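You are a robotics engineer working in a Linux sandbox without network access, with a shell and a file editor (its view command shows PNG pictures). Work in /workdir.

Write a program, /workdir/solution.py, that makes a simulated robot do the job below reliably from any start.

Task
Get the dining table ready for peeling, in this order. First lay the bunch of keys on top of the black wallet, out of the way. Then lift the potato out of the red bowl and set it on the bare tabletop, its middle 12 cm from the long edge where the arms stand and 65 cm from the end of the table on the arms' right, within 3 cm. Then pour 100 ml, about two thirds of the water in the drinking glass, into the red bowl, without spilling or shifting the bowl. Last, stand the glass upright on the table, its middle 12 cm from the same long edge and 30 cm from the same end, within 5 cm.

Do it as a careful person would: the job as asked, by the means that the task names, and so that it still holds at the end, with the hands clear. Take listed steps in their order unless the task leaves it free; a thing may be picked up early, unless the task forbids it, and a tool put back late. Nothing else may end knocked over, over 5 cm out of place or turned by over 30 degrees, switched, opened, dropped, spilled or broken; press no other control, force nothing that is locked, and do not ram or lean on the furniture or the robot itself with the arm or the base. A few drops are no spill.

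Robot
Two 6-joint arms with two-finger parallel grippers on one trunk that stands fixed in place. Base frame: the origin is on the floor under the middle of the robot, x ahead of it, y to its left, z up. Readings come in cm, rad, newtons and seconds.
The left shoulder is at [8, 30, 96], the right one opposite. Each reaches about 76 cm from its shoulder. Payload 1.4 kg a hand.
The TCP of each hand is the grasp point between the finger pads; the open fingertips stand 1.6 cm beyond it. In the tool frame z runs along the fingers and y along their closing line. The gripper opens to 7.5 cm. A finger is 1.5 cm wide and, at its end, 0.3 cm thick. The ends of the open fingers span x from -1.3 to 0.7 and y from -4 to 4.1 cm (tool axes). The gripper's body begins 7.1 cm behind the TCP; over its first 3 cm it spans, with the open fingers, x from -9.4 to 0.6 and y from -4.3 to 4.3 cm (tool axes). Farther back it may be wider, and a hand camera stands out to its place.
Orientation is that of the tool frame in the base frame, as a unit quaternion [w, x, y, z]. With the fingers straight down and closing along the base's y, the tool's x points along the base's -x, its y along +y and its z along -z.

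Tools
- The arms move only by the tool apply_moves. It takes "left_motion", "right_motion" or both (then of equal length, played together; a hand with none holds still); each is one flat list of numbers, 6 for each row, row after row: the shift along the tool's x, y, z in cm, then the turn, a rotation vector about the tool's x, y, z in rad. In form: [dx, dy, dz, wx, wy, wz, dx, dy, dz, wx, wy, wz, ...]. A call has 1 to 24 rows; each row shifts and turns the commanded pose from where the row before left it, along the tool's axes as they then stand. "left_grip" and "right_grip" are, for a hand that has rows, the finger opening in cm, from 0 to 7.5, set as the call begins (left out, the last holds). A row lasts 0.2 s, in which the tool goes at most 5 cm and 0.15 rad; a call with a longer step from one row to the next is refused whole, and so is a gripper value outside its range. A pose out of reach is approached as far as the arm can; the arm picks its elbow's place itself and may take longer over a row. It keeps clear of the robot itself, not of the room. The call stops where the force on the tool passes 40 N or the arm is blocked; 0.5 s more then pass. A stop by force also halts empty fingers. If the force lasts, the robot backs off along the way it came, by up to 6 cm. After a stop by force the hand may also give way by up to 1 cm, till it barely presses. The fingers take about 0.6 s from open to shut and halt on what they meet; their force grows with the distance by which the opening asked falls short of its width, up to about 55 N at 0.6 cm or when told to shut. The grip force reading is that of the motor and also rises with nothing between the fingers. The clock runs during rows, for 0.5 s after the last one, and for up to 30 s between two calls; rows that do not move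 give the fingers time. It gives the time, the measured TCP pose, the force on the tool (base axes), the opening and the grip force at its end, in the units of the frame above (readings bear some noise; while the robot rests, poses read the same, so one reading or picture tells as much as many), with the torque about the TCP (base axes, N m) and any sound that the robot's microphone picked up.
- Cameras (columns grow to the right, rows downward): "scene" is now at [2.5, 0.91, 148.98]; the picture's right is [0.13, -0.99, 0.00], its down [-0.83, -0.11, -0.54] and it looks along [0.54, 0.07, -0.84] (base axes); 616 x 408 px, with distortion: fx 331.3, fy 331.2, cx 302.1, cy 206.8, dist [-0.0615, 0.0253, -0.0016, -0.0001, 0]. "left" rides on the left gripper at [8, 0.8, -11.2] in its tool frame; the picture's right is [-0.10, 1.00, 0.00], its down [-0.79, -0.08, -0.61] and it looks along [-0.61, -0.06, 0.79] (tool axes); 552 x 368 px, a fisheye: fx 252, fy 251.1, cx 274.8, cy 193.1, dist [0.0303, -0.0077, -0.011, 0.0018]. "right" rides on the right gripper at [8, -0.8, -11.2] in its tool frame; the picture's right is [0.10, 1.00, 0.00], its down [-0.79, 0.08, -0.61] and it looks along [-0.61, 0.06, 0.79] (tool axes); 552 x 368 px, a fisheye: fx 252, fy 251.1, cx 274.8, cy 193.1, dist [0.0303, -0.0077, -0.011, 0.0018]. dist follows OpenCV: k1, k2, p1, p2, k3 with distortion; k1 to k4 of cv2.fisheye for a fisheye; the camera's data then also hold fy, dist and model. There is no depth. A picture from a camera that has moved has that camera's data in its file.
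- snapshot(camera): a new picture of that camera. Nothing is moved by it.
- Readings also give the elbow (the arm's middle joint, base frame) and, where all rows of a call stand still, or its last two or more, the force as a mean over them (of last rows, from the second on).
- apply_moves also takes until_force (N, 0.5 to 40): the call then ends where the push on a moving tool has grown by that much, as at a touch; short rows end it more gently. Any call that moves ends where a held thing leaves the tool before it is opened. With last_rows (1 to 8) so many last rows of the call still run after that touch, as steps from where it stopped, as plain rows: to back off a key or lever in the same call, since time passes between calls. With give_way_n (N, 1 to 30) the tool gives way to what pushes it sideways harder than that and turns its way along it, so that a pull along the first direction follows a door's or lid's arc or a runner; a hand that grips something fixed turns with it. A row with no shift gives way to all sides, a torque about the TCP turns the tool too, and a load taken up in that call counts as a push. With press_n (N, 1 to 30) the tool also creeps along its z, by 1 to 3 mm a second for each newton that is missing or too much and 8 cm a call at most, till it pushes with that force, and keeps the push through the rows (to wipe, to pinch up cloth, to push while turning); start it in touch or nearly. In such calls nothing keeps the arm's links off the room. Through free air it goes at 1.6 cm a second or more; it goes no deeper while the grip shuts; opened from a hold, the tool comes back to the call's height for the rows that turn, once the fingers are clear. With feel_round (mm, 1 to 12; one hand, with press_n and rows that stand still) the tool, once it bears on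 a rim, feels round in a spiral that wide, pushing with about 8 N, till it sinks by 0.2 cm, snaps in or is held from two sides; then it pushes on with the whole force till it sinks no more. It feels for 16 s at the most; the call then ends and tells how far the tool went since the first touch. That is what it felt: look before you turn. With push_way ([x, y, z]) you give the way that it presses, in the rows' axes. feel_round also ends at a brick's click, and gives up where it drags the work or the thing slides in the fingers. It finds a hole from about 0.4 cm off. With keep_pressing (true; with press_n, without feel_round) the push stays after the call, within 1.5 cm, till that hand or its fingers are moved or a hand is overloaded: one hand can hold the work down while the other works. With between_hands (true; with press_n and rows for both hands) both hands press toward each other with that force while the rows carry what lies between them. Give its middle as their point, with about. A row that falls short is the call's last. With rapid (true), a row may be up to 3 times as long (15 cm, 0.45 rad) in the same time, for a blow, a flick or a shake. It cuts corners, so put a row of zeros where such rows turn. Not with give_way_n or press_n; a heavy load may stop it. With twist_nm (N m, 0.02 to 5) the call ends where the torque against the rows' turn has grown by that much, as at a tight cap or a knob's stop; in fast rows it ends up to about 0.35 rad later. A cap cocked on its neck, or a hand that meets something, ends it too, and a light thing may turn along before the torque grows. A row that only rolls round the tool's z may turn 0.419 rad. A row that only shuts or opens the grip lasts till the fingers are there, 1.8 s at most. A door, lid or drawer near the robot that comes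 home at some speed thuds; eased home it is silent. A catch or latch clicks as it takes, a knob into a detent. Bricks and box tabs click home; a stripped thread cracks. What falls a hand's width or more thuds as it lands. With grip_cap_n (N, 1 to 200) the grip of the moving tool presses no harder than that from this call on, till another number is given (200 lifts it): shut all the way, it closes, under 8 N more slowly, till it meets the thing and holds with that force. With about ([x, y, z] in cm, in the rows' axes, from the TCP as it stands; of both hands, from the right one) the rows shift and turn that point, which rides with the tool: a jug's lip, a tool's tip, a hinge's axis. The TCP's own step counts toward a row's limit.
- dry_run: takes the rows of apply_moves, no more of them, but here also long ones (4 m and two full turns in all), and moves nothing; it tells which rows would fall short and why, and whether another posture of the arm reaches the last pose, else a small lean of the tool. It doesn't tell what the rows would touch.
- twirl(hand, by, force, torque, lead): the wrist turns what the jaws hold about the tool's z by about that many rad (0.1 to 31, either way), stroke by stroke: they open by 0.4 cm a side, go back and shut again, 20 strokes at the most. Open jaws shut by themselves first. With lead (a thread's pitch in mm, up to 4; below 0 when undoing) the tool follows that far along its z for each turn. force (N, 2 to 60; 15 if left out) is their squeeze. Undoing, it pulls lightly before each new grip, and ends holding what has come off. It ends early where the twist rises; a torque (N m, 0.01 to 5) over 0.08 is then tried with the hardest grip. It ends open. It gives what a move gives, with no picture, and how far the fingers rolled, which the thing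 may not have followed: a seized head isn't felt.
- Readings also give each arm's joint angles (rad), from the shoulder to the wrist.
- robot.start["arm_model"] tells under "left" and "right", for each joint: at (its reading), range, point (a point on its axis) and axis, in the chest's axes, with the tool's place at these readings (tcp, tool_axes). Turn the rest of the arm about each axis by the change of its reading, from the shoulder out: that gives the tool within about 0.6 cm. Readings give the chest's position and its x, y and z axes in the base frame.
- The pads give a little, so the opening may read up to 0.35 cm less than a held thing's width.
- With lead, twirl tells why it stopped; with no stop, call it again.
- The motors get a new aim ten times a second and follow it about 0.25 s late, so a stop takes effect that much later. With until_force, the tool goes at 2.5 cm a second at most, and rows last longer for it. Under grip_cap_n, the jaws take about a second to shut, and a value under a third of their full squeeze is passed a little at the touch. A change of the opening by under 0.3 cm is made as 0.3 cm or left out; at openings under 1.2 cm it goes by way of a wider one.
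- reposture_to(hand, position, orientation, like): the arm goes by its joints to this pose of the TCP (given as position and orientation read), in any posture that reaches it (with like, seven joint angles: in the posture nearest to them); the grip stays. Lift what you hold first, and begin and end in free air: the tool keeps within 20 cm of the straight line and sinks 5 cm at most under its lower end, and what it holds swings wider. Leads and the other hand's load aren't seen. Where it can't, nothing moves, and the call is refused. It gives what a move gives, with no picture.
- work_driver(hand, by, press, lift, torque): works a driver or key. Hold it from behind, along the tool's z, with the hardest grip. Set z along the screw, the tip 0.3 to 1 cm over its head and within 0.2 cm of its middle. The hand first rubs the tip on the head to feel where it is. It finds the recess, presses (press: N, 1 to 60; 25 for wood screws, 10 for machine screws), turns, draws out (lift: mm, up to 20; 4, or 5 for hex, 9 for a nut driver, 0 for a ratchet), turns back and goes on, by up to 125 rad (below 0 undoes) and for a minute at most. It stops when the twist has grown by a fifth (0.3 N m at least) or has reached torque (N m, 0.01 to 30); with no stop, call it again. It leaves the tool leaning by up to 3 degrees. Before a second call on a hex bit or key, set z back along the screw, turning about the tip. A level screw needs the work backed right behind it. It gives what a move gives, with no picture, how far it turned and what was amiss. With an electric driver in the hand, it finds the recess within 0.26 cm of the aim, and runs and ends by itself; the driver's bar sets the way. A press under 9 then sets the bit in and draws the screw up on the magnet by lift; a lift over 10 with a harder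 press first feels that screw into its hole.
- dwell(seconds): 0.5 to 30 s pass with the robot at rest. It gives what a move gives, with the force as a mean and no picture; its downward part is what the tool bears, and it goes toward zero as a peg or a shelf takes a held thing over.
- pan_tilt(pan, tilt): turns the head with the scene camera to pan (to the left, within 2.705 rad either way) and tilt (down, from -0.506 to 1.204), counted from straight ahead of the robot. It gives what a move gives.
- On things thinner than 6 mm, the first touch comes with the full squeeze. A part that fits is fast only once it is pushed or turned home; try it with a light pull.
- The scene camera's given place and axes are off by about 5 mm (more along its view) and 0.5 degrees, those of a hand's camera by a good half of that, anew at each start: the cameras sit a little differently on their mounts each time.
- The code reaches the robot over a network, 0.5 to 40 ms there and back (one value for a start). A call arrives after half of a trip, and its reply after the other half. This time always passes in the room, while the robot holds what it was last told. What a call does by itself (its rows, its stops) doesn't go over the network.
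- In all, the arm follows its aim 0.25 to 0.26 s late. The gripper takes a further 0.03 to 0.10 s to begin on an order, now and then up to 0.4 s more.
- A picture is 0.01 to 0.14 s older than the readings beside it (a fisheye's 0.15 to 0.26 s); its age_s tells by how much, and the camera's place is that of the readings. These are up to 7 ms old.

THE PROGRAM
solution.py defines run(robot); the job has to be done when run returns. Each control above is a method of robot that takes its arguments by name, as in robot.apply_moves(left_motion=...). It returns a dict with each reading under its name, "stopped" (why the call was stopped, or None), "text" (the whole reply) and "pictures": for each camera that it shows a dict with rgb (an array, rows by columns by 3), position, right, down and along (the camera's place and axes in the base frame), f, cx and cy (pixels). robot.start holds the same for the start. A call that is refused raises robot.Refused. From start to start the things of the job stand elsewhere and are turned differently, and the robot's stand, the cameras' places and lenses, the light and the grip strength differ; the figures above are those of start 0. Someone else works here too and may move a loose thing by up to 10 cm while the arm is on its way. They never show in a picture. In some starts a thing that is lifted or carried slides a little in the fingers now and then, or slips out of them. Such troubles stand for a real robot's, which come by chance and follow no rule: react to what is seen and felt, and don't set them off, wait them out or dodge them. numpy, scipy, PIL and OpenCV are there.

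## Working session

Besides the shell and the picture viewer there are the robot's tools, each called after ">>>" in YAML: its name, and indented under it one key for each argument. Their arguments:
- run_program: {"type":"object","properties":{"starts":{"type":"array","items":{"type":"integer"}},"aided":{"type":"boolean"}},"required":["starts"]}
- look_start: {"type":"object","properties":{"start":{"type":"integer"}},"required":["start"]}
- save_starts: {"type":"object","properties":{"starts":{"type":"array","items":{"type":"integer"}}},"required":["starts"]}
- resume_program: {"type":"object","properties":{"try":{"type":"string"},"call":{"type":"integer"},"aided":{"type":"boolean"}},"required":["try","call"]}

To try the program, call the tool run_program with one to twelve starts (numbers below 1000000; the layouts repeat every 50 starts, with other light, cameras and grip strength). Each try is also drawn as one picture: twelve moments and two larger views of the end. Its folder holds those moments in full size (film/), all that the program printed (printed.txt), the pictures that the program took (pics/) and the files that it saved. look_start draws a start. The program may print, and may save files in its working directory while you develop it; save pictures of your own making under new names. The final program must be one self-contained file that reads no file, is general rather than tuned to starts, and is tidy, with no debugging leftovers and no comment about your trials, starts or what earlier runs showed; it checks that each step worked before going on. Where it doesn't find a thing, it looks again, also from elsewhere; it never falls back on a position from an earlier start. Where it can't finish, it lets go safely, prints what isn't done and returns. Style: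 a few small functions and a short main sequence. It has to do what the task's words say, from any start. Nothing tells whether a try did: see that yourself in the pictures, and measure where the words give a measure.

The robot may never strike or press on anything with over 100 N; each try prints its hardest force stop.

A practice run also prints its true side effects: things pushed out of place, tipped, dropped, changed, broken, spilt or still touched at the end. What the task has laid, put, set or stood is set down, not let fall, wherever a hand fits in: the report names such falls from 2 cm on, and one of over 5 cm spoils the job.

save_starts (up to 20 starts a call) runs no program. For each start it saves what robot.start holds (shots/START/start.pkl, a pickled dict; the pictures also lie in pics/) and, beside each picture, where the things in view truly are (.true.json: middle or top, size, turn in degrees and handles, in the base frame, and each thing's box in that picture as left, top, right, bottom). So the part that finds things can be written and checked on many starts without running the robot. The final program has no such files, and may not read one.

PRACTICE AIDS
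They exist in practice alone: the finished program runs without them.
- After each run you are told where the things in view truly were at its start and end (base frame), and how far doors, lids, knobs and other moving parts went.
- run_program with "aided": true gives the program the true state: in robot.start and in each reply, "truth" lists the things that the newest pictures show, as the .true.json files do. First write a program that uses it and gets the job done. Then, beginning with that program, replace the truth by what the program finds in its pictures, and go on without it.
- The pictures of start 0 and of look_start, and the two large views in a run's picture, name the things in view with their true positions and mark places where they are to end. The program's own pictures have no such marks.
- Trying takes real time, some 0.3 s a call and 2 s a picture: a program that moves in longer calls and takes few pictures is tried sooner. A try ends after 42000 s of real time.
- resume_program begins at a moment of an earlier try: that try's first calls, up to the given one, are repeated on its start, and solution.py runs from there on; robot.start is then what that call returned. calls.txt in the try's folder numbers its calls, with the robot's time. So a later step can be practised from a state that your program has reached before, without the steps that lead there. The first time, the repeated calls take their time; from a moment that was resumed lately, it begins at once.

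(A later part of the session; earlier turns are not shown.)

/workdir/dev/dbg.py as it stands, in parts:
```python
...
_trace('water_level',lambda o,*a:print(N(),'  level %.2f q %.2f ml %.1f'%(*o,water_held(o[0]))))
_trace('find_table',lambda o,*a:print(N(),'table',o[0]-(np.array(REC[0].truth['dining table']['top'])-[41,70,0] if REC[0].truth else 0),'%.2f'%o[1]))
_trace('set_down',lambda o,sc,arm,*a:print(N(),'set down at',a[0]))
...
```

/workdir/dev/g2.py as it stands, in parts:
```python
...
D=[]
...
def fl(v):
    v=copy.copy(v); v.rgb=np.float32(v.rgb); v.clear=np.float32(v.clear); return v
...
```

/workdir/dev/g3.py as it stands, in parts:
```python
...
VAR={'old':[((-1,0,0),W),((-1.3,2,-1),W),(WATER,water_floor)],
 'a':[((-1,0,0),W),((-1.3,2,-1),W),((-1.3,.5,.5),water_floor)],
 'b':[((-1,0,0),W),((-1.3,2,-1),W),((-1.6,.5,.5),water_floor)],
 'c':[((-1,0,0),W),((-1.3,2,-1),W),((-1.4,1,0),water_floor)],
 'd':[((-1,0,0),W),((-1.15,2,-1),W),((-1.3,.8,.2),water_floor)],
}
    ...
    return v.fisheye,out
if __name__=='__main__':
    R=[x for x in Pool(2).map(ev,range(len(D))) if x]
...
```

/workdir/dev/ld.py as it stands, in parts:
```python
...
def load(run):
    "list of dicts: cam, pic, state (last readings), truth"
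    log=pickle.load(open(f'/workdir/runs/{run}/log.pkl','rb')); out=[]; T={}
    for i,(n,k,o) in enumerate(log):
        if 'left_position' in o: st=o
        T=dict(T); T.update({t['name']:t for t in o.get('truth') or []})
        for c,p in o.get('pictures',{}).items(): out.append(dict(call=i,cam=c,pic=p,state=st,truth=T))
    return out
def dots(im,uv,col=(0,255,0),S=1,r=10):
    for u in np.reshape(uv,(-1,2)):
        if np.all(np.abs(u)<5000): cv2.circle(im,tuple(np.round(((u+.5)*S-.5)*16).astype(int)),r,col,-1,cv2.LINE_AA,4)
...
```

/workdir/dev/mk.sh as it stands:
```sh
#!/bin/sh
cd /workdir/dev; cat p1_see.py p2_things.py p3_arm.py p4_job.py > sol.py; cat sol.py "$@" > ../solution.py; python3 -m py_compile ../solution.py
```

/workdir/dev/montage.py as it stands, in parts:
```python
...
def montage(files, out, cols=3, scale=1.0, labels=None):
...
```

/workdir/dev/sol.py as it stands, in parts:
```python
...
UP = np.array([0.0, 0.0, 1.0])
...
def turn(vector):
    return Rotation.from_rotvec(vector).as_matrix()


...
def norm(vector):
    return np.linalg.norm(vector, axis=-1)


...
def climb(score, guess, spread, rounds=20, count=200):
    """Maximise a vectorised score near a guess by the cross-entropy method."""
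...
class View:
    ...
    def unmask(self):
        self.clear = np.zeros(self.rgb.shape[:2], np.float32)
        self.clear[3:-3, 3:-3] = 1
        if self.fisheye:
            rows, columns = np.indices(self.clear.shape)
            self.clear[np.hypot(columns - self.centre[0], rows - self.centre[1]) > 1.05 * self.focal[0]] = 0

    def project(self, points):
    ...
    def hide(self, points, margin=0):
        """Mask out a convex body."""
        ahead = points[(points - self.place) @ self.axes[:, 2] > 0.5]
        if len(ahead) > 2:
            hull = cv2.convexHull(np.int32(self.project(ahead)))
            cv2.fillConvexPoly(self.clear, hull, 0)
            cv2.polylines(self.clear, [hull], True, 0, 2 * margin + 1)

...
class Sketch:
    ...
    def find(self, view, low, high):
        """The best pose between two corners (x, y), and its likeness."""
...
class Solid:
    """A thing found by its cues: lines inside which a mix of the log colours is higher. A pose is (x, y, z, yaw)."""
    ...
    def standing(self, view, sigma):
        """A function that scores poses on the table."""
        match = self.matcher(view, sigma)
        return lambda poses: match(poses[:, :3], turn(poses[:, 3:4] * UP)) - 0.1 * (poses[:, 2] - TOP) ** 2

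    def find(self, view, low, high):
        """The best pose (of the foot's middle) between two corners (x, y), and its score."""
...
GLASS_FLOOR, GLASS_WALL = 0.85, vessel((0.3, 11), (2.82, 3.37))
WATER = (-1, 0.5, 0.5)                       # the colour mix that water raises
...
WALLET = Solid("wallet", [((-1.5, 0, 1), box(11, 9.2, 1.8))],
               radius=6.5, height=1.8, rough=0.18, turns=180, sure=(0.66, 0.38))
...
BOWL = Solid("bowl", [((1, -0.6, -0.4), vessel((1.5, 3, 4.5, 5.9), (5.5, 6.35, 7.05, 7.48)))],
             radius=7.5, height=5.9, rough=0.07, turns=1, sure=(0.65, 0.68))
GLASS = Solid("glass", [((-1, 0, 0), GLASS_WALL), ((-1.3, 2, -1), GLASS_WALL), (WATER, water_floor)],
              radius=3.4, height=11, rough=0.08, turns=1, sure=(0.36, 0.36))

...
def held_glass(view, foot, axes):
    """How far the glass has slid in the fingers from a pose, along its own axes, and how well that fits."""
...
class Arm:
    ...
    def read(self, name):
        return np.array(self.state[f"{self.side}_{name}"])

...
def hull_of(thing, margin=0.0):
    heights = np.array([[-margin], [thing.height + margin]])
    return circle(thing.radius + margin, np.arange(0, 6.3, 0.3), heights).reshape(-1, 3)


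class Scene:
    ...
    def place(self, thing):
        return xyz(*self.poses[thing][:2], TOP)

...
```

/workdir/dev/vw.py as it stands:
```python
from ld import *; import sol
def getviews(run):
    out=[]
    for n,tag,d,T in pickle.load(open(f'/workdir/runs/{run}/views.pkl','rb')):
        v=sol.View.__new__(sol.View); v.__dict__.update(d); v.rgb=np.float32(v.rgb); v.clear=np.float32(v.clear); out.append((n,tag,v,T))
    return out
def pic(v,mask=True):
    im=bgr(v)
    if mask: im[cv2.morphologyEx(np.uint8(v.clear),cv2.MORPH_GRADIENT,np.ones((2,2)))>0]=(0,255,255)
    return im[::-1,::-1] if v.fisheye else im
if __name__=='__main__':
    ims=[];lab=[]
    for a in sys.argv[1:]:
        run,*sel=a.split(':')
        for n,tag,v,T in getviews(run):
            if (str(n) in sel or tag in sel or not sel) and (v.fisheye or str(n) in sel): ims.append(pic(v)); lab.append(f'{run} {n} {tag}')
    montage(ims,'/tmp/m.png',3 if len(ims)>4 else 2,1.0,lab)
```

```bash
cd /workdir/dev; cat > g4.py <<'EOF'
from g3 import *
import sol,glob
def fp(i):
    r,n,v,T=D[i]; c=np.r_[T['glass']['centre'][:2],79.]
    v=fl(v); v.hide(c+hull_of(GLASS,.5),2) if ((c+hull_of(GLASS)-v.place)@v.axes[:,2]>1).any() else 0
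    for k,th in (('wallet',WALLET),('bowl',BOWL)):
        if not v.fisheye: v.hide(np.r_[T[k]['centre'][:2],79]+hull_of(th,.3),2)
    co=np.array(T['dining table']['top'][:2])-[41,70]; lo,hi=co+1,np.array([82,co[1]+139])
    if v.fisheye: lo,hi=np.maximum(lo,[0,v.place[1]-20]),np.minimum(hi,[99,v.place[1]+20])
    out=[Solid('g',VAR[k],3.4,11,.08,1,0).find(v,lo,hi) for k in ('old','a')]
    return f'{r} {n} {"hand" if v.fisheye else "head"} '+' '.join(f'{q:.2f} {p[:2].round()}' for p,q in out)
def held(run):
    out=[]
    for n,tag,v,T in getviews(run):
        if tag!='held': continue
        v.unmask(); p,A=v.hand; foot,axes=p+A@v.load[0],A@v.load[1]; o=[]
        for k in ('old','a'):
            sol.GLASS.cues=VAR[k]; s,q=held_glass(v,foot,axes); o.append(np.r_[foot+axes@(s+5.5*UP)-T['glass']['centre'],q])
        out.append(o)
    return out
if __name__=='__main__':
    P=Pool(2); I=[i for i,d in enumerate(D) if not d[2].fisheye and d[0][:3]=='031'][::3]+[i for i,d in enumerate(D) if d[2].fisheye and d[0] in('038_start109','038_start107')]
    for o in P.imap(fp,I): print(o)
    E=np.array(sum(P.map(held,[d.split('/')[-1] for d in glob.glob('/workdir/runs/03[178]*')]),[])); print(len(E))
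    for j in (0,1): print(E[:,j].mean(0),E[:,j].std(0),abs(E[:,j]).max(0),E[:,j,3].min())
EOF
OMP_NUM_THREADS=1 timeout 570 python3 g4.py
```

```text
031_start50 19 head 0.31 [53. 12.] 0.28 [55. 16.]
031_start51 133 head 0.32 [79. 24.] 0.36 [79. 24.]
031_start53 19 head 0.33 [80. 20.] 0.35 [79. 19.]
031_start54 136 head 0.35 [79. 19.] 0.40 [79. 19.]
031_start56 19 head 0.38 [79. 15.] 0.43 [79. 15.]
031_start57 134 head 0.30 [80. 18.] 0.32 [79. 20.]
031_start59 19 head 0.34 [78. 23.] 0.37 [78. 23.]
031_start65 132 head 0.30 [79. 23.] 0.33 [79. 23.]
038_start107 35 hand 0.29 [52.  5.] 0.29 [52.  5.]
038_start107 39 hand 0.29 [82. 25.] 0.28 [81. 25.]
038_start107 50 hand 0.22 [52.  5.] 0.25 [52.  5.]
038_start107 54 hand 0.17 [ 48. -46.] 0.14 [ 62. -59.]
038_start109 35 hand 0.23 [64. 18.] 0.23 [64. 18.]
038_start109 39 hand 0.35 [82. 29.] 0.36 [82. 29.]
038_start109 50 hand 0.19 [ 48. -17.] 0.15 [57. -3.]
038_start109 54 hand 0.20 [ 48. -41.] 0.16 [ 63. -56.]
038_start109 96 hand 0.22 [48.  7.] 0.19 [80. 29.]
038_start109 100 hand 0.32 [81. 29.] 0.33 [81. 29.]
038_start109 106 hand 0.20 [ 48. -17.] 0.15 [67. -2.]
038_start109 110 hand 0.19 [ 48. -41.] 0.19 [ 63. -56.]
038_start109 149 hand 0.22 [69.  7.] 0.21 [69.  7.]
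038_start109 153 hand 0.36 [81. 29.] 0.36 [81. 29.]
038_start109 168 hand 0.27 [48.  7.] 0.21 [52.  7.]
038_start109 172 hand 0.35 [82. 29.] 0.36 [81. 29.]
038_start109 178 hand 0.19 [ 48. -17.] 0.24 [58.  4.]
038_start109 182 hand 0.19 [ 48. -40.] 0.19 [ 63. -56.]
038_start109 188 hand 0.23 [ 81. -20.] 0.19 [ 82. -19.]
038_start109 191 hand 0.27 [ 76. -15.] 0.27 [ 76. -15.]
038_start109 229 hand 0.33 [ 66. -12.] 0.32 [ 66. -11.]
038_start109 245 hand 0.21 [69.  7.] 0.20 [69.  7.]
038_start109 249 hand 0.33 [82. 29.] 0.34 [80. 29.]
038_start109 255 hand 0.19 [ 48. -17.] 0.23 [58.  4.]
58
[0.   0.09 0.01 0.45] [0.24 0.18 0.15 0.04] [0.61 0.64 0.39 0.56] 0.3759666078711463
[-0.01  0.09  0.    0.41] [0.25 0.18 0.15 0.04] [0.62 0.64 0.39 0.54] 0.3382716961693873
```

```bash
cd /workdir/dev; python3 - <<'EOF'
s=open('p2_things.py').read()
s=s.replace("((-1.3, 2, -1), GLASS_WALL), (WATER, water_floor)]","((-1.3, 2, -1), GLASS_WALL), ((-1.3, 0.5, 0.5), water_floor)]")
s=s.replace("sure=(0.36, 0.36)","sure=(0.5, 0.42)")
open('p2_things.py','w').write(s)
EOF
./mk.sh dbg.py; cat > g5.py <<'EOF'
from vw import *
from sol import *
import glob
np.set_printoptions(precision=2,suppress=True,linewidth=170)
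R=[]
for a in ('030','031','036','037','038'):
  for d in sorted(glob.glob(f'/workdir/runs/{a}*')):
    run=d.split('/')[-1]
    for n,tag,v,T in getviews(run):
        if tag=='wallet' and v.fisheye and v.place[2]<92:
            t=T['wallet']; c=np.r_[t['centre'][:2],79.]; per=v.focal[0]/norm(c-v.place); p=np.r_[c,np.radians(t['yaw'])]
            for sg in (max(1.5,.3*per),max(1,.18*per)): p,q=climb(WALLET.standing(v,sg),p,[.4,.4,.2,.05],7,80)
            R.append((q,run,n,v,c,t))
R.sort(key=lambda x:x[0]); print([round(r[0],2) for r in R]); ims=[];lab=[]
for q,run,n,v,c,t in R[:5]+R[-1:]:
    im=pic(v)[::-1,::-1].copy(); A=turn(np.radians(t['yaw'])*UP); dots(im,v.project(c+WALLET.cues[0][1]((A.T@(v.place-c))[None])[0]@A.T),r=16)
    ims.append(im[::-1,::-1].copy()); lab.append(f'{run} {n} {q:.2f} {v.place-c}')
montage(ims,'/tmp/m.png',3,1.0,lab)
EOF
OMP_NUM_THREADS=1 python3 g5.py
```

```text
[0.43, 0.46, 0.47, 0.49, 0.51, 0.51, 0.52, 0.53, 0.54, 0.54, 0.55, 0.56, 0.56, 0.56, 0.56, 0.56, 0.56, 0.57, 0.59, 0.59, 0.59, 0.6, 0.61, 0.62, 0.62, 0.64, 0.65, 0.65, 0.66, 0.68, 0.68, 0.77, 0.78]
```

View /tmp/m.png

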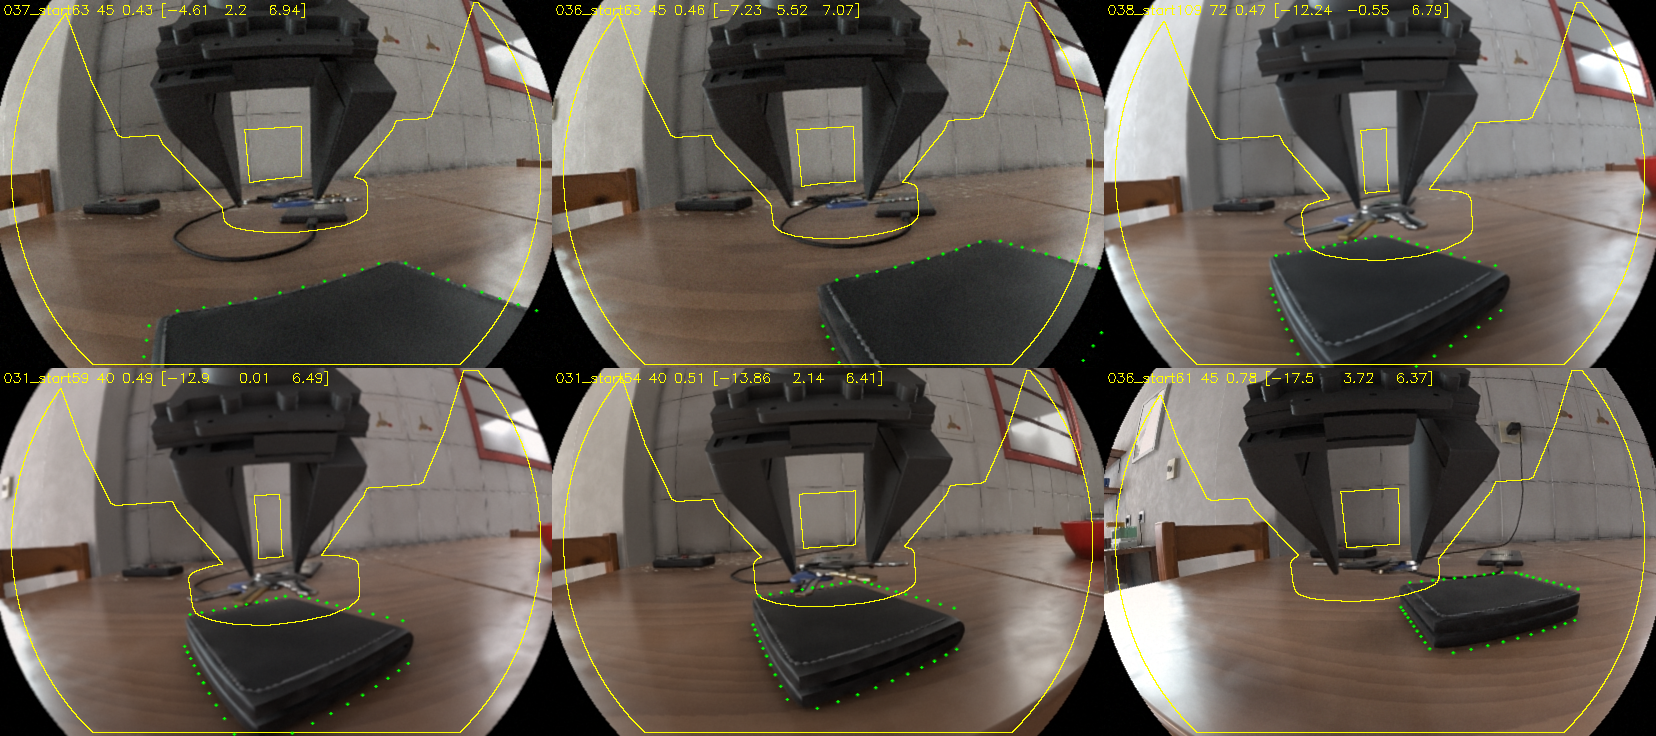

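```bash
cd /workdir/dev; wc -l p*.py; cat p4_job.py
```

```text
  209 p1_see.py
  194 p2_things.py
  235 p3_arm.py
  534 p4_job.py
   10 pv.py
 1182 total
# ---------------------------------------------------------------- the scene

HEAD_AIMS = ((0.0, 0.3), (0.35, 0.95), (-0.5, 0.95), (0.0, 0.85))
HAND_HULL = np.concatenate([np.linspace(a, b, 5) * [1, side, 1] for side in (1, -1) for a, b in (
    ((0.7, 4.1, 1.6), (0.7, 6.3, -6)), ((0.7, 6.3, -7), (0.7, 0, -7)), ((3, 3.5, -9), (10.2, 3.5, -12.3)),
    ((10.2, 0, -12.3), (4, 3.5, -24)))])


def hull_of(thing, margin=0.0):
    heights = np.array([[-margin], [thing.height + margin]])
    return circle(thing.radius + margin, np.arange(0, 6.3, 0.3), heights).reshape(-1, 3)


class Scene:
    """The two arms, the table, and where each thing on it was last seen."""

    def __init__(self, robot):
        self.robot, self.left, self.right = robot, Arm(robot, "left"), Arm(robot, "right")
        self.corner, self.head_lean, self.head_drop = None, np.eye(3), 0.0
        self.poses, self.fallen, self.water_at_first, self.water = {}, set(), None, None

    def head_view(self, pan, tilt):
        self.robot.pan_tilt(pan=pan, tilt=tilt)
        self.robot.dwell(seconds=0.5)
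        view = View(self.robot.snapshot(camera="scene")["pictures"]["scene"])
        view.place, view.axes = view.place - self.head_drop * UP, view.axes @ self.head_lean
        return view

    def measure_table(self):
        """Find the table's corner, and with it the errors of the head camera's mount."""
        views = [self.head_view(*aim) for aim in HEAD_AIMS]
        lean = turn(np.median([turn_of(view.axes.T @ true_axes(view, 3)) for view in views], 0))
        for view in views:
            view.axes = view.axes @ lean
        corner, fit = find_table(views)
        if fit < 0.2:
            raise Failed("the table is not in sight")
        self.corner, self.head_lean, self.head_drop = corner[:2], lean, corner[2] - TOP

    def find(self, view, thing, near=None, within=20, looks=None):
        """Search the part of the table that the arms reach, or round a spot. Notes the pose if the thing is there."""
        low, high = self.corner + 1, np.array([82, self.corner[1] + TABLE_LENGTH - 1])
        if near is not None:
            low, high = np.maximum(low, near[:2] - within), np.minimum(high, near[:2] + within)
        looks = looks or thing
        pose, score = looks.find(view, low, high)
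        if score > looks.sure[view.fisheye]:
            self.poses[thing] = pose
        return score > looks.sure[view.fisheye]

    def lookouts(self):
        """Views of the table, each with the spot round which to search it: the head's first, then the hands'."""
        for aim in HEAD_AIMS[:0:-1]:
            yield self.head_view(*aim), None
        for arm, out in ((self.left, 1), (self.right, -1)):
            self.wake(arm)
            for y in (10 * out, 38 * out):
                arm.fly(xyz(self.corner[0] - 2, y, TOP + 20), hand_axes(0, 1.05))
                yield self.hand_view(arm), np.array([self.corner[0] + 15, y])
            arm.park()

    def survey(self, needed):
        """Park the arms and find the things anew, looking from elsewhere for needed ones. Returns those not found."""
        self.left.park()
        self.right.park()
        if self.corner is None:
            self.measure_table()
        missing = [BOWL, POTATO, WALLET, KEYS, GLASS]
        for view, near in self.lookouts():
            for thing in list(missing):
                if thing is GLASS:
                    self.hide_things(view, {WALLET, BOWL} - set(missing))
                laid = thing is KEYS and WALLET in self.poses
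                if (laid and self.find(view, KEYS, self.poses[WALLET], 5, KEYS_ON_WALLET)
                        or self.find(view, thing, near)):
                    missing.remove(thing)
            if not needed.intersection(missing):
                break
        self.left.park()
        self.right.park()
        return needed.intersection(missing)

    def hide_things(self, view, things, margin=2):
        for thing in set(things) & set(self.poses):
            view.hide(self.place(thing) + hull_of(thing, 0.3), margin)

    def place(self, thing):
        return xyz(*self.poses[thing][:2], TOP)

    def apart(self, thing, point):
        return norm(self.poses[thing][:2] - point[:2])

    def goal(self, from_edge, from_end):
        return xyz(*(self.corner + [from_edge, from_end]), TOP)

    def wake(self, arm):
        """Before its first use, an arm looks at the room from two poses to learn its joint offsets."""
        out = np.sign(arm.pivots[0, 1])
        for x, y, heading, pitch in ((36, 26, 0, 0.7), (38, 20, -0.44, 0.87))[len(arm.sightings):]:
            arm.swing(arm.joints_for(xyz(x, out * y, TOP + 24), hand_axes(out * heading, pitch)))
            arm.calibrate(arm.look())

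    def hand_view(self, arm):
        """A picture from the hand, with what it holds masked out; it also refines the joint offsets."""
        view = arm.look()
        if arm.load:
            view.hide(arm.load.hull(*arm.pose()), 3)
        room = copy.deepcopy(view)
        self.hide_things(room, self.poses, 6)
        arm.calibrate(room)
        return arm.placed(view)

    def confirms(self, view, thing, within=2.0):
        """Find a thing again in a view from the hand, and tell whether it is still about where it was."""
        before = self.poses[thing]
        return self.find(view, thing, before, 13) and self.apart(thing, before) < within

    def gap(self, arm, position, axes, ignored=()):
        """How near a pose brings the hand, or its load, to the things."""
        points, gaps = position + HAND_HULL @ axes.T, [np.inf]
        if arm.load:
            points = np.r_[points, arm.load.hull(position, axes)]
        for thing in set(self.poses) - set(ignored):
            offsets = points - self.place(thing)
            gaps.append(np.maximum(norm(offsets[:, :2]) - thing.radius, offsets[:, 2] - thing.height).min())
        return min(gaps)

    def choose(self, arm, options, ignored=()):
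        """Of some (cost, position, axes), the cheapest pose that the arm reaches with room round the hand."""
        costs = [cost + 3 * max(0, 2 - self.gap(arm, *pose, ignored)) ** 2 for cost, *pose in options]
        best, lowest = None, np.inf
        for index in np.argsort(costs):
            if costs[index] > lowest:
                break
            position, axes = options[index][1:]
            bend = min(arm.bend(position + circle(0.5, arm.bearing(position), up), axes) for up in (-2, 2.5))
            cost = costs[index] + 10 * max(0, BENT - bend) ** 2
            if bend > 0.4 and cost < lowest:
                best, lowest = (position, axes), cost
        if best is None:
            raise Failed(f"the {arm.side} arm does not reach far enough")
        return best

    def able_arm(self, point, plan):
        """The arm nearer to a point, or else the other, if it can do what a plan asks."""
        for arm in sorted((self.left, self.right), key=lambda arm: norm(point - arm.pivots[0])):
            self.wake(arm)
            with contextlib.suppress(Failed):
                plan(arm)
                return arm
            arm.park()
        raise Failed("neither arm reaches far enough")

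    def close_in(self, arm, thing, plan, back, up, pitch=None):
        """Hover behind a planned pose and look, if need be from aside too. Returns the pose and the view."""
        for aside, farther in ((0, 0), (0, 0), (0.4, 3), (-0.4, 3), (0, 5)):
            position, axes = plan(arm)
            heading = heading_of(axes) + aside
            arm.fly(position - circle(back + farther, heading, -up - farther),
                    hand_axes(heading, pitch or -np.arcsin(axes[2, 2])))
            view = self.hand_view(arm)
            if self.confirms(view, thing):
                return *plan(arm), view
        raise Failed(f"the hand's camera does not find the {thing.name}")


# ---------------------------------------------------------------- holding and setting down

def heading_of(axes):
    return np.arctan2(-axes[0, 1], axes[1, 1])


def off_line(angle):
    """The angle between two lines, within a quarter turn."""
    return (angle + np.pi / 2) % np.pi - np.pi / 2


class Load:
    """What a hand holds: its foot and its axes in tool axes, and a bare spot where it could be left."""

    def __init__(self, thing, foot, axes, refuge):
        self.thing, self.foot, self.axes, self.refuge = thing, foot, axes, refuge

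    def hull(self, position, axes):
        return position + (self.foot + hull_of(self.thing, 0.3) @ self.axes.T) @ axes.T

    def hand_pose(self, foot, axes):
        """The hand's pose that gives the load this pose."""
        return foot - axes @ self.axes.T @ self.foot, axes @ self.axes.T


def reach_round(arm, thing, start, position, axes, opening=OPEN):
    """Line up at a start, and move the open fingers from there round a thing."""
    arm.settle(start, axes, within=0.35, grip=opening)
    if arm.move(position, axes, speed=5) or norm(arm.pose()[0] - position) > 1.6:
        raise Failed(f"the fingers do not get round the {thing.name}")
    if norm(arm.pose()[0] - position) > 0.5:
        arm.move(position, axes)
    arm.rest(1.5)


def take(scene, arm, thing, foot, forces, refuge):
    """Shut the fingers on a thing, with one force after the other. A round thing slides to their middle."""
    for force in forces:
        arm.grip(0, 5, grip_cap_n=force)
    position, axes = arm.pose()
    centring = 1 if thing is KEYS else [1, 0, 1]
    arm.load = Load(thing, axes.T @ (foot - position) * centring, axes.T @ turn(heading_of(axes) * UP), refuge)
    del scene.poses[thing]
    scene.fallen.discard(thing)
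    check_hold(arm)


def holds(arm):
    return arm.load and arm.read("width") > 0.1 + 0.3 * arm.load.thing.height and arm.read("gripper_force") > 2


def check_hold(arm):
    if not holds(arm):
        raise Failed(f"the hand does not hold the {arm.load.thing.name}")


def lift(arm, height):
    """Raise the load till its foot is that high over the table."""
    position, axes = arm.pose()
    position[2] = TOP + height - (axes @ arm.load.foot)[2]
    arm.settle(arm.within_reach(position, axes), axes, within=0.7, speed=5)
    check_hold(arm)


def carry(arm, position, axes):
    stopped = arm.move(arm.within_reach(position, axes), axes, speed=8, spin=0.25)
    check_hold(arm)
    if stopped:
        raise Failed(f"carrying the {arm.load.thing.name} is stopped: {stopped}")


def ferry(scene, arm, position, axes):
    """Carry the load over to above a pose, as low as the things on the way allow."""
    here, now = arm.pose()
    way = [(here + share * (position - here), turn(share * turn_of(axes @ now.T)) @ now)
           for share in np.linspace(0, 1, 12)]
    for height in np.arange(2.5, 13, 0.5):
        z = TOP + height - (axes @ arm.load.foot)[2]
        if z > position[2] + 2 and min(scene.gap(arm, xyz(*p[:2], z), a) for p, a in way) > 1.3:
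            break
    if abs(z - here[2]) > 0.7:
        lift(arm, height)
    carry(arm, xyz(*position[:2], z), axes)


def landing(scene, arm, goal, slack, ignored=()):
    """The hand's pose that stands its load at a goal, or up to slack beside it."""
    leans = [0] if arm.load.thing is GLASS else [0, 0.05, 0.1]
    options = [(aside ** 2 + 15 * lean + 2 * (x * x + y * y), *arm.load.hand_pose(
        goal + slack * xyz(x, y, 0), turn((arm.bearing(goal) + aside) * UP) @ turn([0, -lean, 0])))
        for aside, lean, x, y in grid(np.arange(-0.75, 0.8, 0.15), leans, *[np.linspace(-1, 1, 5)] * 2)
        if np.hypot(x, y) <= 1]
    return scene.choose(arm, options, ignored)


def set_down(scene, arm, position, axes):
    """Lower the load onto a pose below it till it stands, ease off, open, and draw the hand back."""
    arm.poise(position, axes)
    check_hold(arm)
    excess = arm.touch_down(position, axes, 0.7, firm=1.6 if arm.load.thing is GLASS else 0.45)
    arm.move(arm.pose()[0] + excess * UP, speed=3)
    scene.poses[arm.load.thing] = np.r_[position + axes @ arm.load.foot, 0]
    release(arm)


def put(scene, arm, goal, slack):
    """Carry the load to a goal on the table, and set it down there or up to slack beside it."""
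    ferry(scene, arm, *landing(scene, arm, goal, slack))
    if arm.load.thing is GLASS:
        check_glass(scene, arm)
    set_down(scene, arm, *landing(scene, arm, goal, slack))


def release(arm):
    """Open the fingers, and draw them away: up from a flat thing, back from a tall one."""
    here, axes = arm.pose()
    thing, arm.load = arm.load and arm.load.thing, None
    arm.grip(min(OPEN, arm.read("width") + 2.5))
    arm.move(here + (circle(-9, heading_of(axes), 2) if thing is GLASS else 3 * UP - 4 * axes[:, 2]), speed=5)
    arm.grip(OPEN, 2)


def let_go(scene, arm):
    """After trouble: leave what the hand still holds on a bare spot, and get the hand clear."""
    for slack in (3, 6):
        try:
            if holds(arm):
                put(scene, arm, arm.load.refuge, slack)
        except (Failed, scene.robot.Refused) as trouble:
            print("While setting down:", trouble)
    if arm.load:
        scene.fallen.add(arm.load.thing)
    if arm.load or arm.pose()[0][2] < TOP + GLASS.height:
        release(arm)


# ---------------------------------------------------------------- the keys

KEY_GRIPS = np.radians([20, 68, 112])        # angles from the fingers to the bunch at which it sits firm
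TABLE_MIDDLE = (8, 70)                       # a spot that both arms reach


def keys_grasp(scene, arm):
    keys, yaw = scene.place(KEYS), scene.poses[KEYS][3]
    options = []
    for aside, pitch, short in grid(np.radians(np.arange(-60, 61, 4)), np.radians([42, 38]), [0, 1, 2]):
        axes = hand_axes(arm.bearing(keys) + aside, pitch)
        skew = abs(off_line(yaw - heading_of(axes) - KEY_GRIPS)).min()
        options.append((min(30 * skew ** 2, 4) + 0.7 * aside ** 2 - 8 * pitch + 3 * short,
                        keys - circle(1, yaw, 0) - circle(short, heading_of(axes), 0) - axes @ FINGER_TIP, axes))
    return scene.choose(arm, options, [KEYS])


def lay_keys(scene):
    plan = functools.partial(keys_grasp, scene)
    arm = scene.able_arm(scene.place(WALLET), plan)
    position, axes, _ = scene.close_in(arm, KEYS, plan, 5, 11)
    arm.move(position + circle(-1, heading_of(axes), 4), axes)
    arm.poise(position, axes)
    arm.touch_down(position, axes, 0.9)
    take(scene, arm, KEYS, scene.place(KEYS), (8, 25), scene.goal(*TABLE_MIDDLE))
    for _ in range(3):
        position, axes = landing(scene, arm, scene.place(WALLET) + WALLET.height * UP, 2, [WALLET])
        ferry(scene, arm, position, axes)
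        if scene.confirms(scene.hand_view(arm), WALLET):
            return set_down(scene, arm, position, axes)
    raise Failed("the hand's camera does not find the wallet")


def keys_are_laid(scene):
    return scene.apart(KEYS, scene.place(WALLET)) < 3.3


# ---------------------------------------------------------------- the potato

POTATO_GOAL = (12, 65)
POTATO_GRIP = 2.4                            # height of the grasp over the potato's underside
BOWL_FLOOR = 0.5
HEAD_DOUBT = 1.1                             # a potato that seems this near the bowl's middle lies in the middle


def potato_grasp(scene, arm, potato, ignored, short):
    """Along the potato, and so far short of its middle."""
    along = arm.bearing(potato) + off_line(scene.poses[POTATO][3] - arm.bearing(potato))
    options = [(20 * aside ** 2 - 8 * pitch + beside ** 2,
                potato + turn(along * UP) @ [-short, short * beside, POTATO_GRIP], hand_axes(along + aside, pitch))
               for aside, pitch, beside in grid(np.linspace(-0.4, 0.4, 9), [0.77, 0.72, 0.66], [-0.5, 0, 0.5])]
    return scene.choose(arm, options, ignored)


def move_potato(scene):
    """The head camera shows how the potato lies in the bowl, the hand's camera just where the bowl is.

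    A potato that lies on the table with no room for the fingers is first drawn free by its end.
    """
    guide, floor = (BOWL, BOWL_FLOOR) if scene.apart(POTATO, scene.place(BOWL)) < 5.5 else (POTATO, 0)
    goal, seen, cramped = scene.goal(*POTATO_GOAL), scene.place(guide), False
    offset = scene.place(POTATO) - seen
    offset = offset * (1 - HEAD_DOUBT / max(norm(offset), HEAD_DOUBT)) + floor * UP

    def plan(arm):
        if scene.apart(guide, seen) > 3:
            raise Failed(f"the {guide.name} has been moved")
        return potato_grasp(scene, arm, scene.place(guide) + offset, [POTATO, guide], 2.5 * cramped)

    arm = scene.able_arm(seen, plan)
    cramped = scene.gap(arm, *plan(arm), [POTATO, guide]) < -0.7 and seen[0] > scene.corner[0] + 10
    position, axes, _ = scene.close_in(arm, guide, plan, 8, 11)
    reach_round(arm, POTATO, position - 5 * axes[:, 2], position, axes, opening=7)
    take(scene, arm, POTATO, position - POTATO_GRIP * UP, [10 if cramped else 25], goal)
    if cramped:
        arm.move(position - circle(5, heading_of(axes), 0), speed=3)
        release(arm)
    else:
        put(scene, arm, goal, 1.4)


def potato_is_set(scene):
    return POTATO not in scene.fallen and scene.apart(POTATO, scene.goal(*POTATO_GOAL)) < 2.3


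# ---------------------------------------------------------------- the glass

POUR, POUR_SHORT = 100.0, 18.0               # ml to pour, and the shortfall that calls for more
WRIST_LAG = 0.033                            # rad by which the loaded wrist ends short of its aim
LINGERING = 20.0                             # ml that still stand above the lip when the glass is taken back
POUR_STROKE = np.r_[eased(14), 1, 1, 1 - 0.6 * np.sin(np.linspace(0, np.pi / 2, 9)[1:])]
GLASS_GOAL = (12, 30)


def glass_grasp(scene, arm):
    """As low on the glass as the hand's camera allows."""
    glass, options = scene.place(GLASS), []
    for aside, pitch in grid(np.arange(-0.9, 1, 0.1), [0.47, 0.42, 0.37, 0.32]):
        axes = hand_axes(arm.bearing(glass) + aside, pitch)
        options.append((2 * aside ** 2 - 10 * pitch, glass + (1.7 - (HAND_HULL @ axes[2]).min()) * UP, axes))
    return scene.choose(arm, options, [GLASS])


def gauge_water(scene, arm):
    """Look down on the standing glass, and note how much water it holds."""
    for back, up in ((12, 11), (10, 9), (14, 14)):
        view = scene.close_in(arm, GLASS, functools.partial(glass_grasp, scene), back, up, pitch=0.78)[2]
        level, clearness = water_level(view, scene.poses[GLASS])
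        if clearness > 0.35:
            scene.water = water_held(level)
            scene.water_at_first = scene.water_at_first or scene.water
            return
    raise Failed("the water's surface does not show")


def pick_glass(scene, arm):
    position, axes, _ = scene.close_in(arm, GLASS, functools.partial(glass_grasp, scene), 9, 3)
    reach_round(arm, GLASS, position - circle(5.5, heading_of(axes), 0), position, axes)
    take(scene, arm, GLASS, scene.place(GLASS), (8, 35), scene.goal(*GLASS_GOAL))
    lift(arm, 2.5)
    check_glass(scene, arm)


def check_glass(scene, arm):
    """See how the glass now sits in the fingers. Returns the view."""
    view, (position, axes), load = scene.hand_view(arm), arm.pose(), arm.load
    whole = copy.copy(view)
    whole.unmask()
    slide, fit = held_glass(whole, position + axes @ load.foot, axes @ load.axes)
    if fit > 0.25 and norm(slide) > 0.5:
        load.foot = load.foot + load.axes @ slide
    return view


def pouring_pose(load, bowl, heading, way, tilt):
    """The hand's pose with the glass tilted one way (an angle from the heading), and its lip over the bowl."""
    tilted = turn(heading * UP) @ turn(circle(tilt, way + np.pi / 2, 0))
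    height = BOWL.height + 2 + (GLASS.height - 1) * np.cos(tilt)
    lip = bowl + circle(-2 - 5 * np.cos(tilt) ** 4, heading + way, height)
    return load.hand_pose(lip - tilted @ circle(GLASS.radius, way, GLASS.height), tilted)


def pouring_path(scene, arm):
    """The hand's pose for each tilt: to the left and, where the arm reaches, ahead, so the water misses the finger."""
    bowl = scene.place(BOWL)
    for way, aside in grid([1.1, 1.25, 1.4, 1.55], [0, 0.15, -0.15]):
        path = functools.partial(pouring_pose, arm.load, bowl, arm.bearing(bowl) + aside, way)
        if min(arm.bend(*path(tilt)) for tilt in (1.4, 1, 0.5, 0)) > 0.85:
            return path
    raise Failed("the bowl is out of reach")


def tipping(arm, path, tilt):
    """The postures that take the glass from its present tilt to another."""
    start = np.arccos(min(1, arm.pose()[1][2] @ arm.load.axes[:, 2]))
    return arm.postures(lambda share: path(start + share * (tilt - start)))


def wait_by_bowl(scene, arm):
    """Bring the glass beside the bowl and higher than its rim, and see just where the bowl is."""
    for _ in range(3):
        facing = turn((arm.bearing(scene.place(BOWL)) - 0.15) * UP)
        ferry(scene, arm, *arm.load.hand_pose(scene.place(BOWL) + facing @ [-5, -15, BOWL.height - 0.5], facing))
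        if scene.confirms(check_glass(scene, arm), BOWL, 2.5):
            return
        scene.find(scene.head_view(*HEAD_AIMS[-1]), BOWL)
    raise Failed("the hand's camera does not find the bowl")


def pour(scene, arm):
    """Tip the glass and take it back in one brisk stroke, since a trickle would run down its outside."""
    wait_by_bowl(scene, arm)
    if -arm.load.foot @ arm.load.axes[:, 2] > 8:
        raise Failed("the glass has slid too far down in the fingers")
    path = pouring_path(scene, arm)
    carry(arm, *path(0))
    run_up = tilt_to_keep(scene.water) - 0.25
    last = tilt_to_keep(scene.water_at_first - POUR - LINGERING) + WRIST_LAG
    if not (arm.travel(tipping(arm, path, run_up), spin=0.25) or arm.settle(*path(run_up), within=0.5)):
        stroke = tipping(arm, path, last)
        arm.play([stroke(share) for share in POUR_STROKE])
    arm.travel(tipping(arm, path, 0), spin=0.3)
    check_hold(arm)


def pour_and_stand(scene):
    arm = scene.right
    scene.wake(arm)
    gauge_water(scene, arm)
    if water_is_poured(scene) and glass_is_stood(scene):
        return
    pick_glass(scene, arm)
    if not water_is_poured(scene):
        pour(scene, arm)
    put(scene, arm, scene.goal(*GLASS_GOAL), 3)
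    gauge_water(scene, arm)


def water_is_poured(scene):
    return scene.water is not None and scene.water_at_first - scene.water > POUR - POUR_SHORT


def glass_is_stood(scene):
    return scene.apart(GLASS, scene.goal(*GLASS_GOAL)) < 4.2


# ---------------------------------------------------------------- the job

Step = collections.namedtuple("Step", "name things do is_done")
STEPS = (Step("lay the keys on the wallet", {KEYS, WALLET}, lay_keys, keys_are_laid),
         Step("set the potato on the table", {POTATO, BOWL}, move_potato, potato_is_set),
         Step("pour the water into the bowl", {GLASS, BOWL}, pour_and_stand, water_is_poured),
         Step("stand the glass in its place", {GLASS}, pour_and_stand, glass_is_stood))


def run(robot):
    scene, to_do = Scene(robot), STEPS
    for attempts_left in range(14, -1, -1):
        try:
            lost = scene.survey(set().union(*(step.things for step in to_do)))
            if lost:
                print("Not found:", ", ".join(thing.name for thing in lost))
                break
            to_do = [step for step in STEPS if not step.is_done(scene)]
            if not (to_do and attempts_left):
                break
            to_do[0].do(scene)
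        except (Failed, robot.Refused) as trouble:
            print("Trouble:", trouble)
            let_go(scene, scene.left)
            let_go(scene, scene.right)
    print("Not done: " + "; ".join(step.name for step in to_do) if to_do else "The table is ready.")
```

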